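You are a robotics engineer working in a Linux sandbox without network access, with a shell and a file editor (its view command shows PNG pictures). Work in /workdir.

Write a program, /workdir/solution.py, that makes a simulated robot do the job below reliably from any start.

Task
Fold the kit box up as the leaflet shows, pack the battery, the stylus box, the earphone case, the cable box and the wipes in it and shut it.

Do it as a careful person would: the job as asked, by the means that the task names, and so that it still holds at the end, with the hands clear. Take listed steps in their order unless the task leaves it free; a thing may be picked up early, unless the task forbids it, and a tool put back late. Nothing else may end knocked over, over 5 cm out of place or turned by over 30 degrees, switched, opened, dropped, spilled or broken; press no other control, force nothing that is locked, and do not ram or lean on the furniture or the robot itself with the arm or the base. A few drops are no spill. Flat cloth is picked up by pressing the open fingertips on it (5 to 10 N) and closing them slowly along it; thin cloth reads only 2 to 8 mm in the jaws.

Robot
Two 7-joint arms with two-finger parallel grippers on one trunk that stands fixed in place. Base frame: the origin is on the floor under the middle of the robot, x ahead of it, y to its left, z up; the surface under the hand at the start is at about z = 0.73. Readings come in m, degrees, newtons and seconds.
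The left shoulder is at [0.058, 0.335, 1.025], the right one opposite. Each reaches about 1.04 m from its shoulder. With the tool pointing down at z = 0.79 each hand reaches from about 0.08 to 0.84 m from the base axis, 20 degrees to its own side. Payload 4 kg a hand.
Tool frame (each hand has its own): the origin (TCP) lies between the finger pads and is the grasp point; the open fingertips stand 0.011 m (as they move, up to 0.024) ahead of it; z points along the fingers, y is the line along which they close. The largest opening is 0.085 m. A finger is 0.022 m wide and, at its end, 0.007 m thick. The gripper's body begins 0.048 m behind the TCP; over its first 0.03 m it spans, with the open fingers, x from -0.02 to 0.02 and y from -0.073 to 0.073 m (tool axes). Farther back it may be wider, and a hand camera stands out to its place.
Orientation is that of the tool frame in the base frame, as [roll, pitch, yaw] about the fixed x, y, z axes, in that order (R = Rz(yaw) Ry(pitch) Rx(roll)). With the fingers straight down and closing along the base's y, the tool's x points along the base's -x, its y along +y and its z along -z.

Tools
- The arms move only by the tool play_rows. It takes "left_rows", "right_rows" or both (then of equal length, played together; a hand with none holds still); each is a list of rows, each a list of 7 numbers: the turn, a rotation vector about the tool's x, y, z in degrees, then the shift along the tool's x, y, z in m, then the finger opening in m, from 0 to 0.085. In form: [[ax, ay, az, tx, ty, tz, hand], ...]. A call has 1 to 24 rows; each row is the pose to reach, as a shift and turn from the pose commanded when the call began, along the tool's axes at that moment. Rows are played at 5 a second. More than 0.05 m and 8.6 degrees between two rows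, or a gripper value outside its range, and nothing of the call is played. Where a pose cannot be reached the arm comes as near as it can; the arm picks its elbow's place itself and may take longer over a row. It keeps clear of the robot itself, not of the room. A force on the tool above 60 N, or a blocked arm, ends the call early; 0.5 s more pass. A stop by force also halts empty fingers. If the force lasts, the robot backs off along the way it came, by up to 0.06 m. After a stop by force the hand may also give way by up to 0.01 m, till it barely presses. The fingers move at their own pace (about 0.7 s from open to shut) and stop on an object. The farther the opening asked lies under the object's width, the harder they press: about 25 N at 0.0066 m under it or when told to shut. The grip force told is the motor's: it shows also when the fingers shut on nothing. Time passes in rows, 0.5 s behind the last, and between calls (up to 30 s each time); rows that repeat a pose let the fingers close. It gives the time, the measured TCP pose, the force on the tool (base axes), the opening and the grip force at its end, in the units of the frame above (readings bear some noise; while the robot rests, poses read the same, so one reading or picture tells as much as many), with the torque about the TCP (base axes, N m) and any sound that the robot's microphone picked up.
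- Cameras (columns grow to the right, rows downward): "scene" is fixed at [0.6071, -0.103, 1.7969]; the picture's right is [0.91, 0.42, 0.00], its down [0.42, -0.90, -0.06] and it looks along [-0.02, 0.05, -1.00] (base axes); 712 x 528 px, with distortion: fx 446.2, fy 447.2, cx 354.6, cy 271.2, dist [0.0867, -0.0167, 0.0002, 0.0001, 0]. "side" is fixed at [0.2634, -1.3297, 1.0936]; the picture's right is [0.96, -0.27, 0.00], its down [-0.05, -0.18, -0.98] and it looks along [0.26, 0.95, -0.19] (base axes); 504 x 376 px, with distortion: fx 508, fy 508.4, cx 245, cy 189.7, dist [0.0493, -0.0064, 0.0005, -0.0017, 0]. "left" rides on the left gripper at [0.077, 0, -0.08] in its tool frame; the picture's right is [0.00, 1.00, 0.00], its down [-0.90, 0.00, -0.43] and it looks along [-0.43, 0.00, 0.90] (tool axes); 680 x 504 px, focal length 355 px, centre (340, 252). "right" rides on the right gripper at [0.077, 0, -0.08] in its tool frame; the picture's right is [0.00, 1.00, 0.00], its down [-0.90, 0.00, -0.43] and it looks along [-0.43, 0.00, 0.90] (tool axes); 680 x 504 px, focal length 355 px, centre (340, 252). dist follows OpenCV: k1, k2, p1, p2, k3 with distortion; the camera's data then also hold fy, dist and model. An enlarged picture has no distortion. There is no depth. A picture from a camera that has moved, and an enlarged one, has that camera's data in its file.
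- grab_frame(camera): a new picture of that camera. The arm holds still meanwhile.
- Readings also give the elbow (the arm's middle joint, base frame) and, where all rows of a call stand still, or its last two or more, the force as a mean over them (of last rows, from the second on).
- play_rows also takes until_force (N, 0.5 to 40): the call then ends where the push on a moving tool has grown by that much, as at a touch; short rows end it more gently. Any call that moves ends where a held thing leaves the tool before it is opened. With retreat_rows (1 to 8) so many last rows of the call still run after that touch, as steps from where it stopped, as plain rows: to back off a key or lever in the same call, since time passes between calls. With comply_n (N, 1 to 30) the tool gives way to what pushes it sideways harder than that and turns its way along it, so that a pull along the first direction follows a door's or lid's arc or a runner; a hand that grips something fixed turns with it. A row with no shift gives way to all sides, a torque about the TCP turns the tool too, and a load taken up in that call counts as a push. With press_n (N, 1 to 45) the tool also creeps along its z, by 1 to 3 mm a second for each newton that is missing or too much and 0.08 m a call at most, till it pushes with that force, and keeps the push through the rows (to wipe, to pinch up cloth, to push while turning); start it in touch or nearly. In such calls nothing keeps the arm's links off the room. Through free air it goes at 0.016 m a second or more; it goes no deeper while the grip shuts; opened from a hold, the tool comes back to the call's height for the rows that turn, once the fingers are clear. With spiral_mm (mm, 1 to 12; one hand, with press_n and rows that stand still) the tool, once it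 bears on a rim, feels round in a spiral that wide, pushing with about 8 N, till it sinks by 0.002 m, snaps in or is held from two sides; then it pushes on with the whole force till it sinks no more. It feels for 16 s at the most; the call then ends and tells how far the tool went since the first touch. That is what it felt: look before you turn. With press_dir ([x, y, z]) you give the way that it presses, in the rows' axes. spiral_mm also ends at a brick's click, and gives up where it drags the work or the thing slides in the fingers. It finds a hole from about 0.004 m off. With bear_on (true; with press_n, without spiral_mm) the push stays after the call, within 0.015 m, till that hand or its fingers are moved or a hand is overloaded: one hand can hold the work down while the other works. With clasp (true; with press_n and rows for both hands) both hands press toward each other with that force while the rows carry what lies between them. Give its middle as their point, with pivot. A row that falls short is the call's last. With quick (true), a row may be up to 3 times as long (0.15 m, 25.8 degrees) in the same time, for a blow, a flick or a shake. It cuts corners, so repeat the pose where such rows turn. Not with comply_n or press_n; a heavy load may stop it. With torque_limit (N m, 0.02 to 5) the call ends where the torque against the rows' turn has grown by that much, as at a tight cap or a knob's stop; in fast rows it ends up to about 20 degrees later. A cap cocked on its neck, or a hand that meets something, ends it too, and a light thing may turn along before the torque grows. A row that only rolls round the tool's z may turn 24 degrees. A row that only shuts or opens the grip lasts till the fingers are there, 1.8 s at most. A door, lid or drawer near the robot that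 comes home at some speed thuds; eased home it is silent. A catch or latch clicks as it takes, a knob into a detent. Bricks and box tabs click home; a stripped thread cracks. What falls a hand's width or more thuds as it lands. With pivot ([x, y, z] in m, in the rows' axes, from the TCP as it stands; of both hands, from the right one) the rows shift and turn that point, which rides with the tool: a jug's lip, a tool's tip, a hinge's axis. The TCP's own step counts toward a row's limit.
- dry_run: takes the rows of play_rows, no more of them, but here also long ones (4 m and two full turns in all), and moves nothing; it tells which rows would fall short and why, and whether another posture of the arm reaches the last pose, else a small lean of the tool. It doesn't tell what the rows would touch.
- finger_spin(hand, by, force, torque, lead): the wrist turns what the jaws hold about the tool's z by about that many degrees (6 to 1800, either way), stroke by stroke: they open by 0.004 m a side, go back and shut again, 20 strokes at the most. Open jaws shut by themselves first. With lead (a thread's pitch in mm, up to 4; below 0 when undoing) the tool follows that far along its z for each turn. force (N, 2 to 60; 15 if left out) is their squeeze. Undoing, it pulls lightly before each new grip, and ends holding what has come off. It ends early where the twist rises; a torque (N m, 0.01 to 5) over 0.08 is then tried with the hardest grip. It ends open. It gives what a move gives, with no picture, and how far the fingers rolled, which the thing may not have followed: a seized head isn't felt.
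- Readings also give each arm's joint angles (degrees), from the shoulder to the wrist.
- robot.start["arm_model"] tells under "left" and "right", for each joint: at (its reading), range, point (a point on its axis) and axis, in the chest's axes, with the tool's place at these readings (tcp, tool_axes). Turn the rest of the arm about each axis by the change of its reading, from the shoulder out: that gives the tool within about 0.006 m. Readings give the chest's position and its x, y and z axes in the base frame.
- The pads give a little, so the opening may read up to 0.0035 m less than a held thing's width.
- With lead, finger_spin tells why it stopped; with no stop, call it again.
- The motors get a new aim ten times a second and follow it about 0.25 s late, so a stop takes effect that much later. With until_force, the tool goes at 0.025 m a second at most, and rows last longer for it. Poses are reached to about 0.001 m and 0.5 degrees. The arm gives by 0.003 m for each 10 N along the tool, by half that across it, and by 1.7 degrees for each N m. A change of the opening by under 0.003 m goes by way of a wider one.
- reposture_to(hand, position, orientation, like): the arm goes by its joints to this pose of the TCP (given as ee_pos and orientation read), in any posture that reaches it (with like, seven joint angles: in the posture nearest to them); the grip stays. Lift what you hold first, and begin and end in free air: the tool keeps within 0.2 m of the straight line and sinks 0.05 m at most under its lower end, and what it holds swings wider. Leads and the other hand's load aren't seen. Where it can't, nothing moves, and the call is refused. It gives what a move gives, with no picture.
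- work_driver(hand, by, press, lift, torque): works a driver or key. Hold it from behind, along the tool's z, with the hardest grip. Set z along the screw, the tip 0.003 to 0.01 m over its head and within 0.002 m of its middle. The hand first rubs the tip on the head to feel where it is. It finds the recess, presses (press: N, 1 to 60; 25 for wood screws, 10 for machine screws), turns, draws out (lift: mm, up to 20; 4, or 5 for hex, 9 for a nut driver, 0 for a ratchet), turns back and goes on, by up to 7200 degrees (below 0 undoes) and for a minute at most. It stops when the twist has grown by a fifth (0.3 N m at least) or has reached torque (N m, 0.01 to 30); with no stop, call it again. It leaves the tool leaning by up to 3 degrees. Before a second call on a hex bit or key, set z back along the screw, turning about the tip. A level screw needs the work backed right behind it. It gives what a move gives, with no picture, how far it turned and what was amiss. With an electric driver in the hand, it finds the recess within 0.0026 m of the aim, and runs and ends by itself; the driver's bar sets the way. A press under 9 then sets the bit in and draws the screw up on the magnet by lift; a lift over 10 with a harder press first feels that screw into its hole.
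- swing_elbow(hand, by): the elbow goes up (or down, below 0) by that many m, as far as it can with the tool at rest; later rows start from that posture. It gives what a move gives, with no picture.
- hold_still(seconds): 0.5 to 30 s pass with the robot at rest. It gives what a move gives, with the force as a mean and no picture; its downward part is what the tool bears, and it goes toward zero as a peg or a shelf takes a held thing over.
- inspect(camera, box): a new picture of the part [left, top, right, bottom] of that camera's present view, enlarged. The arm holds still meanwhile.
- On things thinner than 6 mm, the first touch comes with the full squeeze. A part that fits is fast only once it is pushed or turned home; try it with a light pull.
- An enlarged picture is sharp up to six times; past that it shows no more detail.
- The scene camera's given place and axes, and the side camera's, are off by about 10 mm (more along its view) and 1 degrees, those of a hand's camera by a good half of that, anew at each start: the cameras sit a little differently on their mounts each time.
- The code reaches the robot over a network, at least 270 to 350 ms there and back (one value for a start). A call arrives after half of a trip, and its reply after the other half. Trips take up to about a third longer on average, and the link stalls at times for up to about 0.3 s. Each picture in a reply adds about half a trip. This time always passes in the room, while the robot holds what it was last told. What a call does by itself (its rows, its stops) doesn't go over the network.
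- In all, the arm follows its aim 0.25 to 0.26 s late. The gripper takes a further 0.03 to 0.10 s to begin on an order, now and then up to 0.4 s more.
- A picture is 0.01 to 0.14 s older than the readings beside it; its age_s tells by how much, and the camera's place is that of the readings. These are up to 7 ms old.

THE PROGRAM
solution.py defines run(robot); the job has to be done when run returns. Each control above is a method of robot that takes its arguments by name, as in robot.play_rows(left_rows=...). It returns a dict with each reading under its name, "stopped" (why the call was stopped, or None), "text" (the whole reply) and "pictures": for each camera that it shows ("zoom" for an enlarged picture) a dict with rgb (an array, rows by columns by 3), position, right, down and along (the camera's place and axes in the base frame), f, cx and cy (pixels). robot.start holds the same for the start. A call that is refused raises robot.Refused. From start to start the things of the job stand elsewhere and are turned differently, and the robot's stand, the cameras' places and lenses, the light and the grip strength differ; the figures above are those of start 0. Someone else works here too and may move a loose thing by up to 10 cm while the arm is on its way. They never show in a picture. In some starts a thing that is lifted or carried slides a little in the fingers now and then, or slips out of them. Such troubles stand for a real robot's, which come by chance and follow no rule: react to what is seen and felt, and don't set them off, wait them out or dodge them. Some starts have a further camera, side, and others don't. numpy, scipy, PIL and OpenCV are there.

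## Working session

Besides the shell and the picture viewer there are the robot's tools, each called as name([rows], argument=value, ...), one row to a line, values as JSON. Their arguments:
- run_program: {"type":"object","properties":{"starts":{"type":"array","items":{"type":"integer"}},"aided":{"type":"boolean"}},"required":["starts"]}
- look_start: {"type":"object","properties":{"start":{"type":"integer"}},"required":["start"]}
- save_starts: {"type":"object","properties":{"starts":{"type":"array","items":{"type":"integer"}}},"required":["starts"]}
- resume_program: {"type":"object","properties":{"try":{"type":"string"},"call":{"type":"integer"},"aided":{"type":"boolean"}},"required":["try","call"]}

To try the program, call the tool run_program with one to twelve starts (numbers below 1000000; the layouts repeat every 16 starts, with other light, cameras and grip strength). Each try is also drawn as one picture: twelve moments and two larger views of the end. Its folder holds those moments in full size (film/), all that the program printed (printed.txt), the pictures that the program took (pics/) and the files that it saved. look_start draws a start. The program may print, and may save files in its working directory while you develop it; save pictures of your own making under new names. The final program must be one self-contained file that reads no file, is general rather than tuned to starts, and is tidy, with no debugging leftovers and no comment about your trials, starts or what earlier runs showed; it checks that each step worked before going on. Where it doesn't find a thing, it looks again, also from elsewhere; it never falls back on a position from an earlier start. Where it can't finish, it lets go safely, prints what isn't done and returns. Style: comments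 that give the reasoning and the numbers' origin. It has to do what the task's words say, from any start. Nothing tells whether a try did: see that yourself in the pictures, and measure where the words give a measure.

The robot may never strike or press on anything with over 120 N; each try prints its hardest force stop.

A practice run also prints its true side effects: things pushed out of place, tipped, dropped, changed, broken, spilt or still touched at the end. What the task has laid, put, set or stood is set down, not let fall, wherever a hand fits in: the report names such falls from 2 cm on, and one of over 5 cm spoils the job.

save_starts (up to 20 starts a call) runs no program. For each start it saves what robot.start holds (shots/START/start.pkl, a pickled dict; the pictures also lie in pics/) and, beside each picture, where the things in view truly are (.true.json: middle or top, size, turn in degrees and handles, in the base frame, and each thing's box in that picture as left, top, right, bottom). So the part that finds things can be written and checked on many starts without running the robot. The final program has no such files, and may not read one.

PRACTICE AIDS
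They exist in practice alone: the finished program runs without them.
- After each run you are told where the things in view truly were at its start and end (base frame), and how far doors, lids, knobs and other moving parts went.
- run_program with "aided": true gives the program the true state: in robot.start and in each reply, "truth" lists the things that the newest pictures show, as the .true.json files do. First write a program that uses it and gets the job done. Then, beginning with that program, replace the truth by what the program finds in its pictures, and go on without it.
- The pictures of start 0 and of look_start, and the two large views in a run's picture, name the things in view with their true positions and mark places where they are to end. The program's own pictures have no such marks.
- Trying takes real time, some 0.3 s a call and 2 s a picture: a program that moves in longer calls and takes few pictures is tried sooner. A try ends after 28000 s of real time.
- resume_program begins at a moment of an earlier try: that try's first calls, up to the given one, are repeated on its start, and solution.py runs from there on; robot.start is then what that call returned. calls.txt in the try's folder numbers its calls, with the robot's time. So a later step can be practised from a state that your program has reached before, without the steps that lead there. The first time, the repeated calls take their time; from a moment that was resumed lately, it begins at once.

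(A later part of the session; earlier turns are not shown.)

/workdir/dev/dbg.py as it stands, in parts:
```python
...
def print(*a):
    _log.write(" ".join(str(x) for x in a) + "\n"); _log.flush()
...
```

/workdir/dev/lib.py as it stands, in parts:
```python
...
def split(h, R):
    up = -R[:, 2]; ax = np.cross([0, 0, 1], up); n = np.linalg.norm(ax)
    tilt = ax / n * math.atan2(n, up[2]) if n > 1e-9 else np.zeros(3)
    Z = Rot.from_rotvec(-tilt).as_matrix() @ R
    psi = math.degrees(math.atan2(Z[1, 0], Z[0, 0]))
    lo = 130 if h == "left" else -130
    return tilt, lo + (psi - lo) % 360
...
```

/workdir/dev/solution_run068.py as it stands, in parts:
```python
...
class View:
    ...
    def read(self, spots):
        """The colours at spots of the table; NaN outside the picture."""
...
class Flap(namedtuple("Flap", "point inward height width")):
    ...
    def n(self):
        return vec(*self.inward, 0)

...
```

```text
truly, at the start (base frame, m): kit box middle [0.5, -0.119, 0.731], turned -167.0 degrees; battery middle [0.378, 0.154, 0.739], turned -100.0 degrees; kit box inside top [0.5, -0.121, 0.733], turned -167.0 degrees; stylus box middle [0.375, 0.234, 0.738], turned -79.0 degrees; earphone case middle [0.476, 0.167, 0.739], turned 72.0 degrees; cable box middle [0.583, 0.276, 0.739], turned 111.0 degrees; wipes middle [0.606, 0.14, 0.738], turned -118.0 degrees; castor body middle [0.524, 0.367, 0.757], turned -90.0 degrees; grey castor wheel middle [0.383, 0.308, 0.739], turned -90.0 degrees; kit box front wall middle [0.478, -0.022, 0.731], turned to -0.0 degrees (shut 90.0, open 0.0); kit box left side middle [0.636, -0.088, 0.731], turned to 0.0 degrees (shut 90.0, open 0.0); body rest middle [0.53, 0.368, 0.745], turned -90.0 degrees;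 kit box back wall middle [0.522, -0.216, 0.731], turned to -0.0 degrees (shut 90.0, open 0.0); kit box wall top middle [0.472, 0.003, 0.731], turned to -0.0 degrees (shut 90.0, open 0.0); kit box left front ear middle [0.612, 0.011, 0.731], turned to -0.0 degrees (shut 90.0, open 0.0); leaflet middle [0.782, -0.09, 0.863], turned -86.0 degrees
truly, at the end (base frame, m): kit box middle [0.476, -0.087, 0.731], turned -179.0 degrees; battery middle [0.419, -0.12, 0.742], turned -89.0 degrees; kit box inside top [0.476, -0.089, 0.733], turned -179.0 degrees; stylus box middle [0.525, -0.126, 0.741], turned -89.0 degrees; earphone case middle [0.413, -0.064, 0.742], turned 1.0 degrees; cable box middle [0.541, -0.067, 0.742], turned -179.0 degrees; wipes middle [0.476, -0.064, 0.741], turned -178.0 degrees; kit box wall top middle [0.475, -0.013, 0.777], turned to 89.6 degrees (shut 90.0, open 0.0); kit box front wall middle [0.475, -0.01, 0.754], turned to 89.3 degrees (shut 90.0, open 0.0); kit box inner wall middle [0.475, -0.017, 0.755], turned to 89.5 degrees (shut 90.0, open 0.0); kit box lid flap middle [0.475, -0.021, 0.752], turned to 86.3 degrees (shut 90.0, open 0.0); kit box right front ear middle [0.387, -0.015, 0.754], turned to 89.6 degrees (shut 90.0, open 0.0); kit box left front ear middle [0.563, -0.012, 0.754], turned to 89.6 degrees (shut 90.0, open 0.0); kit box lid middle [0.476, -0.093, 0.774], turned to 93.6 degrees (shut 90.0, open 0.0); kit box back wall middle [0.478, -0.164, 0.754], turned to 88.7 degrees (shut 90.0, open 0.0); kit box right lid wing middle [0.366, -0.093, 0.756], turned to 95.5 degrees (shut 90.0, open 0.0)
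truly, parts that move: kit box front wall turns from 90 (shut) to 0 (open) degrees: -0 at the start, -0.2 to 92.8 on the way, 89.3 at the end; kit box left side turns from 90 (shut) to 0 (open) degrees: 0 at the start, 0 to 146.3 on the way, 89.5 at the end; kit box back wall turns from 90 (shut) to 0 (open) degrees: -0 at the start, -0.2 to 90.9 on the way, 88.7 at the end; kit box wall top turns from 90 (shut) to 0 (open) degrees: -0 at the start, -2.1 to 93.8 on the way, 89.6 at the end; kit box left front ear turns from 90 (shut) to 0 (open) degrees: -0 at the start, -26 to 172 on the way, 89.6 at the end; kit box right lid wing turns from 90 (shut) to 0 (open) degrees: 0 at the start, 0 to 172 on the way, 95.5 at the end; kit box lid flap turns from 90 (shut) to 0 (open) degrees: 0 at the start, 0 to 118.9 on the way, 86.3 at the end; kit box lid turns from 90 (shut) to 0 (open) degrees: 0 at the start, -2.2 to 93.6 on the way, 93.6 at the end
The box is folded, packed and shut.

start 300: the program ran to its end; ended at 630 s after 327 calls; force stops 0; side effects: none; picture: runs/068_start300/film.png
truly, at the start (base frame, m): kit box middle [0.6, -0.242, 0.731], turned -177.0 degrees; battery middle [0.477, -0.01, 0.739], turned -114.0 degrees; kit box inside top [0.6, -0.244, 0.733], turned -177.0 degrees; stylus box middle [0.503, 0.081, 0.738], turned 108.0 degrees; earphone case middle [0.752, -0.057, 0.739], turned -101.0 degrees; cable box middle [0.63, 0.084, 0.739], turned 135.0 degrees; wipes middle [0.746, 0.071, 0.738], turned 4.0 degrees; kit box right side middle [0.461, -0.249, 0.731], turned to 0.0 degrees (shut 90.0, open 0.0); kit box back wall middle [0.605, -0.341, 0.731], turned to -0.0 degrees (shut 90.0, open 0.0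); kit box right back ear middle [0.467, -0.348, 0.731], turned to 0.0 degrees (shut 90.0, open 0.0); kit box front wall middle [0.595, -0.143, 0.731], turned to -0.0 degrees (shut 90.0, open 0.0); kit box right front ear middle [0.456, -0.148, 0.731], turned to -0.0 degrees (shut 90.0, open 0.0); kit box wall top middle [0.594, -0.117, 0.731], turned to -0.0 degrees (shut 90.0, open 0.0); kit box inner wall middle [0.592, -0.092, 0.731], turned to 0.0 degrees (shut 90.0, open 0.0); kit box lid middle [0.61, -0.435, 0.731], turned to 0.0 degrees (shut 90.0, open 0.0); kit box right lid wing middle [0.482, -0.445, 0.731], turned to 0.0 degrees (shut 90.0, open 0.0)
truly, at the end (base frame, m): kit box middle [0.579, -0.196, 0.731], turned 180.0 degrees; battery middle [0.524, -0.226, 0.742], turned -90.0 degrees; kit box inside top [0.579, -0.197, 0.733], turned 180.0 degrees; stylus box middle [0.628, -0.234, 0.741], turned 90.0 degrees; earphone case middle [0.519, -0.167, 0.742], turned 180.0 degrees; cable box middle [0.642, -0.176, 0.742], turned -180.0 degrees; wipes middle [0.58, -0.167, 0.741], turned 0.0 degrees; kit box wall top middle [0.579, -0.122, 0.777], turned to 88.7 degrees (shut 90.0, open 0.0); kit box front wall middle [0.579, -0.119, 0.754], turned to 89.3 degrees (shut 90.0, open 0.0); kit box inner wall middle [0.579, -0.126, 0.755], turned to 90.4 degrees (shut 90.0, open 0.0); kit box lid flap middle [0.579, -0.13, 0.752], turned to 86.0 degrees (shut 90.0, open 0.0); kit box left front ear middle [0.668, -0.123, 0.754], turned to 89.6 degrees (shut 90.0, open 0.0); kit box right front ear middle [0.491, -0.122, 0.754], turned to 89.6 degrees (shut 90.0, open 0.0); kit box lid middle [0.579, -0.202, 0.773], turned to 93.9 degrees (shut 90.0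, open 0.0); kit box left lid wing middle [0.689, -0.2, 0.756], turned to 95.8 degrees (shut 90.0, open 0.0); kit box right lid wing middle [0.469, -0.199, 0.756], turned to 95.6 degrees (shut 90.0, open 0.0)
truly, parts that move: kit box right side turns from 90 (shut) to 0 (open) degrees: 0 at the start, 0 to 147.2 on the way, 89.5 at the end; kit box back wall turns from 90 (shut) to 0 (open) degrees: -0 at the start, -0.1 to 91 on the way, 88.7 at the end; kit box right back ear turns from 90 (shut) to 0 (open) degrees: 0 at the start, -28.2 to 172 on the way, 96.4 at the end; kit box front wall turns from 90 (shut) to 0 (open) degrees: -0 at the start, -0.2 to 91.1 on the way, 89.3 at the end; kit box right front ear turns from 90 (shut) to 0 (open) degrees: -0 at the start, -28.2 to 172 on the way, 89.6 at the end; kit box wall top turns from 90 (shut) to 0 (open) degrees: -0 at the start, -0 to 93.8 on the way, 88.7 at the end; kit box inner wall turns from 90 (shut) to 0 (open) degrees: 0 at the start, -1 to 129.4 on the way, 90.4 at the end; kit box lid turns from 90 (shut) to 0 (open) degrees: 0 at the start, -2.4 to 93.9 on the way, 93.9 at the end
The box is folded, packed and shut.

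start 301: the program ran to its end; ended at 636 s after 329 calls; force stops 0; side effects: none; picture: runs/068_start301/film.png
truly, at the start (base frame, m): kit box middle [0.491, -0.204, 0.731], turned 177.0 degrees; battery middle [0.401, 0.024, 0.739], turned -94.0 degrees; kit box inside top [0.491, -0.206, 0.733], turned 177.0 degrees; stylus box middle [0.466, 0.118, 0.738], turned -75.0 degrees; earphone case middle [0.586, 0.058, 0.739], turned 178.0 degrees; cable box middle [0.67, 0.16, 0.739], turned 68.0 degrees; wipes middle [0.655, 0.033, 0.738], turned -154.0 degrees; castor body middle [0.574, 0.268, 0.757], turned -90.0 degrees; grey castor wheel middle [0.433, 0.208, 0.739], turned -90.0 degrees; body rest middle [0.58, 0.268, 0.745], turned -90.0 degrees; grey castor wheel middle [0.433, 0.292, 0.739], turned -90.0 degrees; castor stem middle [0.433, 0.365, 0.758], turned -90.0 degrees; kit box back wall middle [0.485, -0.303, 0.731], turned to -0.0 degrees (shut 90.0, open 0.0); kit box inner wall middle [0.5, -0.054, 0.731], turned to 0.0 degrees (shut 90.0, open 0.0); brake disc middle [0.417, 0.408, 0.752], turned -90.0 degrees; kit box right side middle [0.352, -0.196, 0.731], turned to 0.0 degrees (shut 90.0, open 0.0)
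truly, at the end (base frame, m): kit box middle [0.53, -0.159, 0.731], turned -179.0 degrees; battery middle [0.48, -0.194, 0.742], turned -89.0 degrees; kit box inside top [0.53, -0.16, 0.733], turned -179.0 degrees; stylus box middle [0.578, -0.196, 0.741], turned -89.0 degrees; earphone case middle [0.465, -0.135, 0.742], turned -179.0 degrees; cable box middle [0.593, -0.143, 0.742], turned 1.0 degrees; wipes middle [0.528, -0.141, 0.741], turned -179.0 degrees; kit box wall top middle [0.529, -0.085, 0.777], turned to 89.8 degrees (shut 90.0, open 0.0); kit box front wall middle [0.529, -0.082, 0.754], turned to 89.3 degrees (shut 90.0, open 0.0); kit box inner wall middle [0.529, -0.089, 0.755], turned to 89.3 degrees (shut 90.0, open 0.0); kit box lid flap middle [0.529, -0.093, 0.754], turned to 86.2 degrees (shut 90.0, open 0.0); kit box left front ear middle [0.617, -0.084, 0.754], turned to 89.6 degrees (shut 90.0, open 0.0); kit box right front ear middle [0.44, -0.086, 0.754], turned to 89.6 degrees (shut 90.0, open 0.0); kit box lid middle [0.53, -0.165, 0.775], turned to 93.6 degrees (shut 90.0, open 0.0); kit box back wall middle [0.53, -0.236, 0.754], turned to 88.0 degrees (shut 90.0, open 0.0); kit box left lid wing middle [0.64, -0.161, 0.757], turned to 96.1 degrees (shut 90.0, open 0.0)
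truly, parts that move: kit box back wall turns from 90 (shut) to 0 (open) degrees: -0 at the start, -0.4 to 90.9 on the way, 88 at the end; kit box inner wall turns from 90 (shut) to 0 (open) degrees: 0 at the start, -1.2 to 125.5 on the way, 89.3 at the end; kit box right side turns from 90 (shut) to 0 (open) degrees: 0 at the start, 0 to 146.3 on the way, 89.5 at the end; kit box right back ear turns from 90 (shut) to 0 (open) degrees: 0 at the start, -26.6 to 172 on the way, 89.6 at the end; kit box front wall turns from 90 (shut) to 0 (open) degrees: -0 at the start, -0.2 to 91.6 on the way, 89.3 at the end; kit box right lid wing turns from 90 (shut) to 0 (open) degrees: 0 at the start, 0 to 172 on the way, 95.9 at the end; kit box lid turns from 90 (shut) to 0 (open) degrees: 0 at the start, -2.3 to 93.6 on the way, 93.6 at the end; kit box lid flap turns from 90 (shut) to 0 (open) degrees: 0 at the start, 0 to 121.7 on the way, 86.2 at the end
The box is folded, packed and shut.
```

```bash
cd /workdir && cmp solution.py runs/068_start301/solution.py && cmp solution.py dev/solution_run068.py && echo "same file as run 068"
python3 - <<'EOF'
import glob, re
from PIL import Image
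ds = sorted(glob.glob('runs/068_start*'))
for d in ds:
    L = [l.split() for l in open(d + '/calls.txt') if re.match(r'\d+ ', l)]
    names = [l[3] for l in L]
    rep = [i for i, n in enumerate(names) if n.startswith('reposture')]
    cut = rep[2]
    print(d[-3:], 'fold calls', cut, 'fold close-ups', names[:cut].count('inspect'), '| pack+shut calls', len(names) - cut,
          'close-ups', names[cut:].count('inspect'), 'frames', names[cut:].count('grab_frame'), 'repostures', len(rep))
sheet = Image.new('RGB', (4 * 400, 3 * 297))
for k, d in enumerate(ds):
    im = Image.open(sorted(glob.glob(d + '/pics/*_zoom.png'))[-1]).convert('RGB'); im.thumbnail((400, 297))
    sheet.paste(im, (k % 4 * 400, k // 4 * 297))
sheet.save('ends068.png')
EOF
```

```text
same file as run 068
269 fold calls 213 fold close-ups 16 | pack+shut calls 112 close-ups 6 frames 23 repostures 4
289 fold calls 213 fold close-ups 16 | pack+shut calls 115 close-ups 6 frames 23 repostures 4
290 fold calls 233 fold close-ups 17 | pack+shut calls 107 close-ups 6 frames 23 repostures 4
291 fold calls 250 fold close-ups 19 | pack+shut calls 110 close-ups 6 frames 23 repostures 4
293 fold calls 212 fold close-ups 16 | pack+shut calls 105 close-ups 6 frames 23 repostures 4
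294 fold calls 213 fold close-ups 16 | pack+shut calls 116 close-ups 8 frames 24 repostures 4
295 fold calls 228 fold close-ups 17 | pack+shut calls 108 close-ups 6 frames 24 repostures 4
296 fold calls 213 fold close-ups 16 | pack+shut calls 109 close-ups 6 frames 23 repostures 4
297 fold calls 213 fold close-ups 16 | pack+shut calls 107 close-ups 6 frames 23 repostures 4
298 fold calls 213 fold close-ups 16 | pack+shut calls 108 close-ups 6 frames 23 repostures 4
300 fold calls 213 fold close-ups 16 | pack+shut calls 114 close-ups 6 frames 23 repostures 4
301 fold calls 216 fold close-ups 16 | pack+shut calls 113 close-ups 6 frames 23 repostures 4
```

View /workdir/ends068.png

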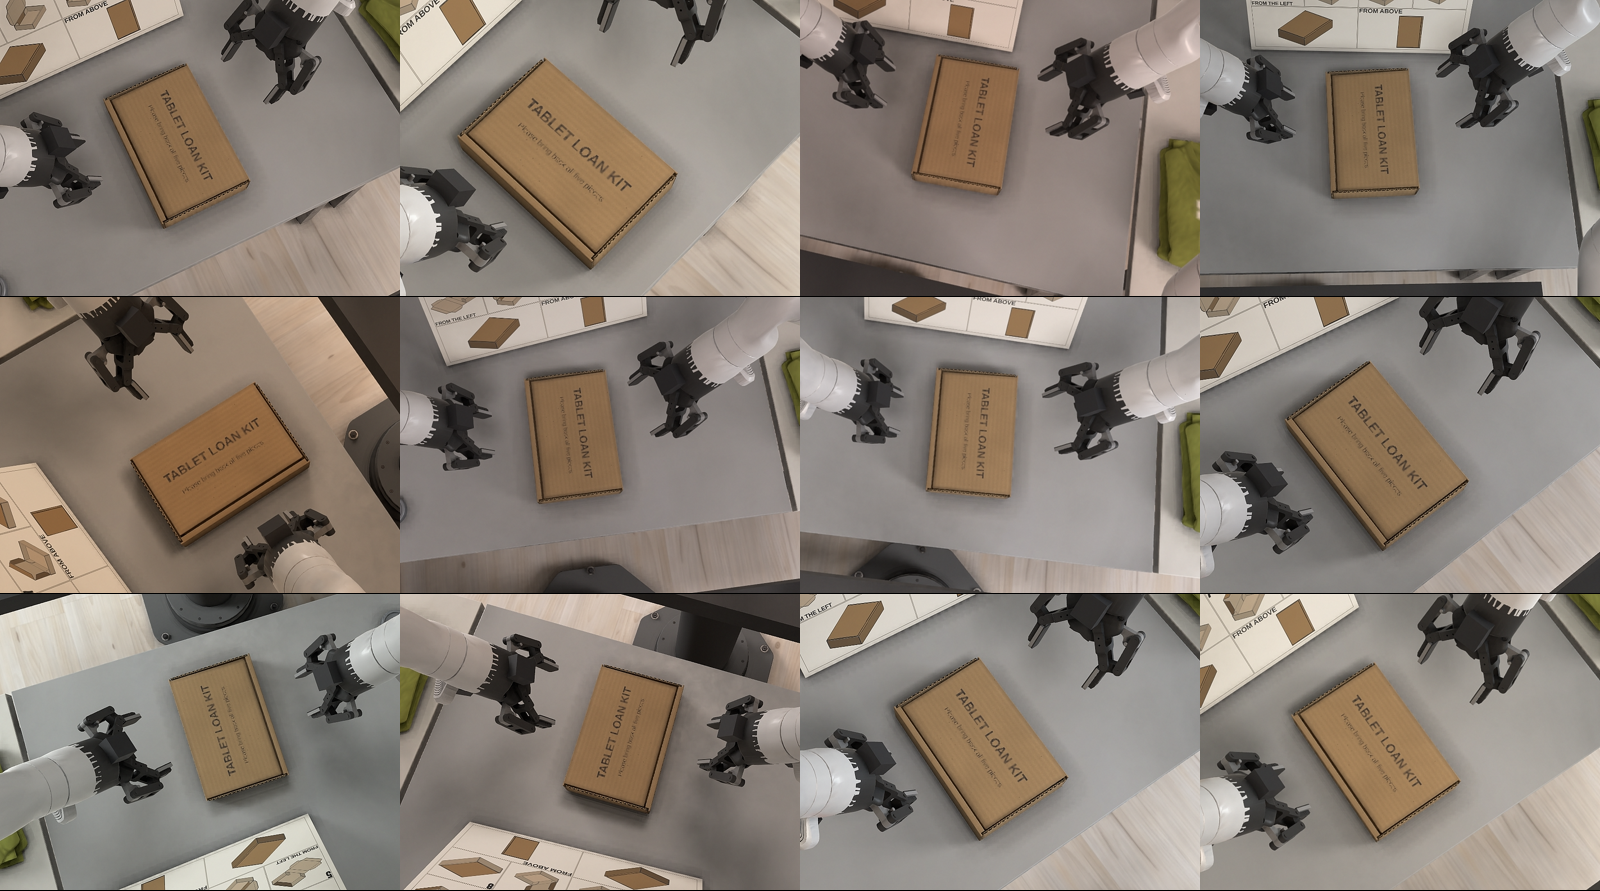

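```bash
cd /workdir && cmp solution.py dev/solution_run068.py && echo same && python3 -c "import ast;ast.parse(open('solution.py').read());print('parses')" && wc -l solution.py && grep -nE "open\(|pickle|truth|np\.load|imread|imwrite" solution.py; ls; ls -d */ | head -30; find . -maxdepth 3 -path '*068*' -type d | sort | head -40
```

```text
same
parses
1428 solution.py
dev
ends068.png
pics
runs
shots
solution.py
src
start0
tmp.png
dev/
pics/
runs/
shots/
src/
start0/
./runs/068_start269
./runs/068_start269/film
./runs/068_start269/pics
./runs/068_start289
./runs/068_start289/film
./runs/068_start289/pics
./runs/068_start290
./runs/068_start290/film
./runs/068_start290/pics
./runs/068_start291
./runs/068_start291/film
./runs/068_start291/pics
./runs/068_start293
./runs/068_start293/film
./runs/068_start293/pics
./runs/068_start294
./runs/068_start294/film
./runs/068_start294/pics
./runs/068_start295
./runs/068_start295/film
./runs/068_start295/pics
./runs/068_start296
./runs/068_start296/film
./runs/068_start296/pics
./runs/068_start297
./runs/068_start297/film
./runs/068_start297/pics
./runs/068_start298
./runs/068_start298/film
./runs/068_start298/pics
./runs/068_start300
./runs/068_start300/film
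./runs/068_start300/pics
./runs/068_start301
./runs/068_start301/film
./runs/068_start301/pics
```

```bash
cd /workdir && ls -ld --time-style=full-iso runs/068_* && ls runs | tail -50 && for d in runs/068_*; do echo "== $d"; cat $d/printed.txt | tail -5; done
```

```text
drwxr-xr-x 4 agent agent 4096 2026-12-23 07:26:43.009916519 +0000 runs/068_start269
drwxr-xr-x 4 agent agent 4096 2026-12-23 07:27:03.817915584 +0000 runs/068_start289
drwxr-xr-x 4 agent agent 4096 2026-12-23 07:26:39.209916689 +0000 runs/068_start290
drwxr-xr-x 4 agent agent 4096 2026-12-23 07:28:47.565910925 +0000 runs/068_start291
drwxr-xr-x 4 agent agent 4096 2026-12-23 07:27:05.981915487 +0000 runs/068_start293
drwxr-xr-x 4 agent agent 4096 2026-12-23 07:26:55.837915943 +0000 runs/068_start294
drwxr-xr-x 4 agent agent 4096 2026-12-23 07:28:08.761912668 +0000 runs/068_start295
drwxr-xr-x 4 agent agent 4096 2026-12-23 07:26:52.121916109 +0000 runs/068_start296
drwxr-xr-x 4 agent agent 4096 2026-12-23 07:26:24.685917342 +0000 runs/068_start297
drwxr-xr-x 4 agent agent 4096 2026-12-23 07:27:21.449914792 +0000 runs/068_start298
drwxr-xr-x 4 agent agent 4096 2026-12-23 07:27:17.093914988 +0000 runs/068_start300
drwxr-xr-x 4 agent agent 4096 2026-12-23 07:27:25.169914625 +0000 runs/068_start301
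060_start251
060_start252
060_start254
060_start255
060_start256
061_start242
062_start246
063_start257
063_start258
063_start259
063_start260
063_start261
063_start262
063_start263
063_start264
063_start265
063_start266
063_start267
063_start268
064_start269
064_start270
064_start271
064_start272
064_start274
064_start276
064_start283
064_start284
064_start285
064_start286
064_start287
064_start288
065_start269
066_start269
067_start0
067_start1
067_start2
067_start5
067_start6
068_start269
068_start289
068_start290
068_start291
068_start293
068_start294
068_start295
068_start296
068_start297
068_start298
068_start300
068_start301
== runs/068_start269
The box is folded, packed and shut.
== runs/068_start289
The box is folded, packed and shut.
== runs/068_start290
The box is folded, packed and shut.
== runs/068_start291
The box is folded, packed and shut.
== runs/068_start293
The box is folded, packed and shut.
== runs/068_start294
The box is folded, packed and shut.
== runs/068_start295
The box is folded, packed and shut.
== runs/068_start296
The box is folded, packed and shut.
== runs/068_start297
The box is folded, packed and shut.
== runs/068_start298
The box is folded, packed and shut.
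== runs/068_start300
The box is folded, packed and shut.
== runs/068_start301
The box is folded, packed and shut.
```

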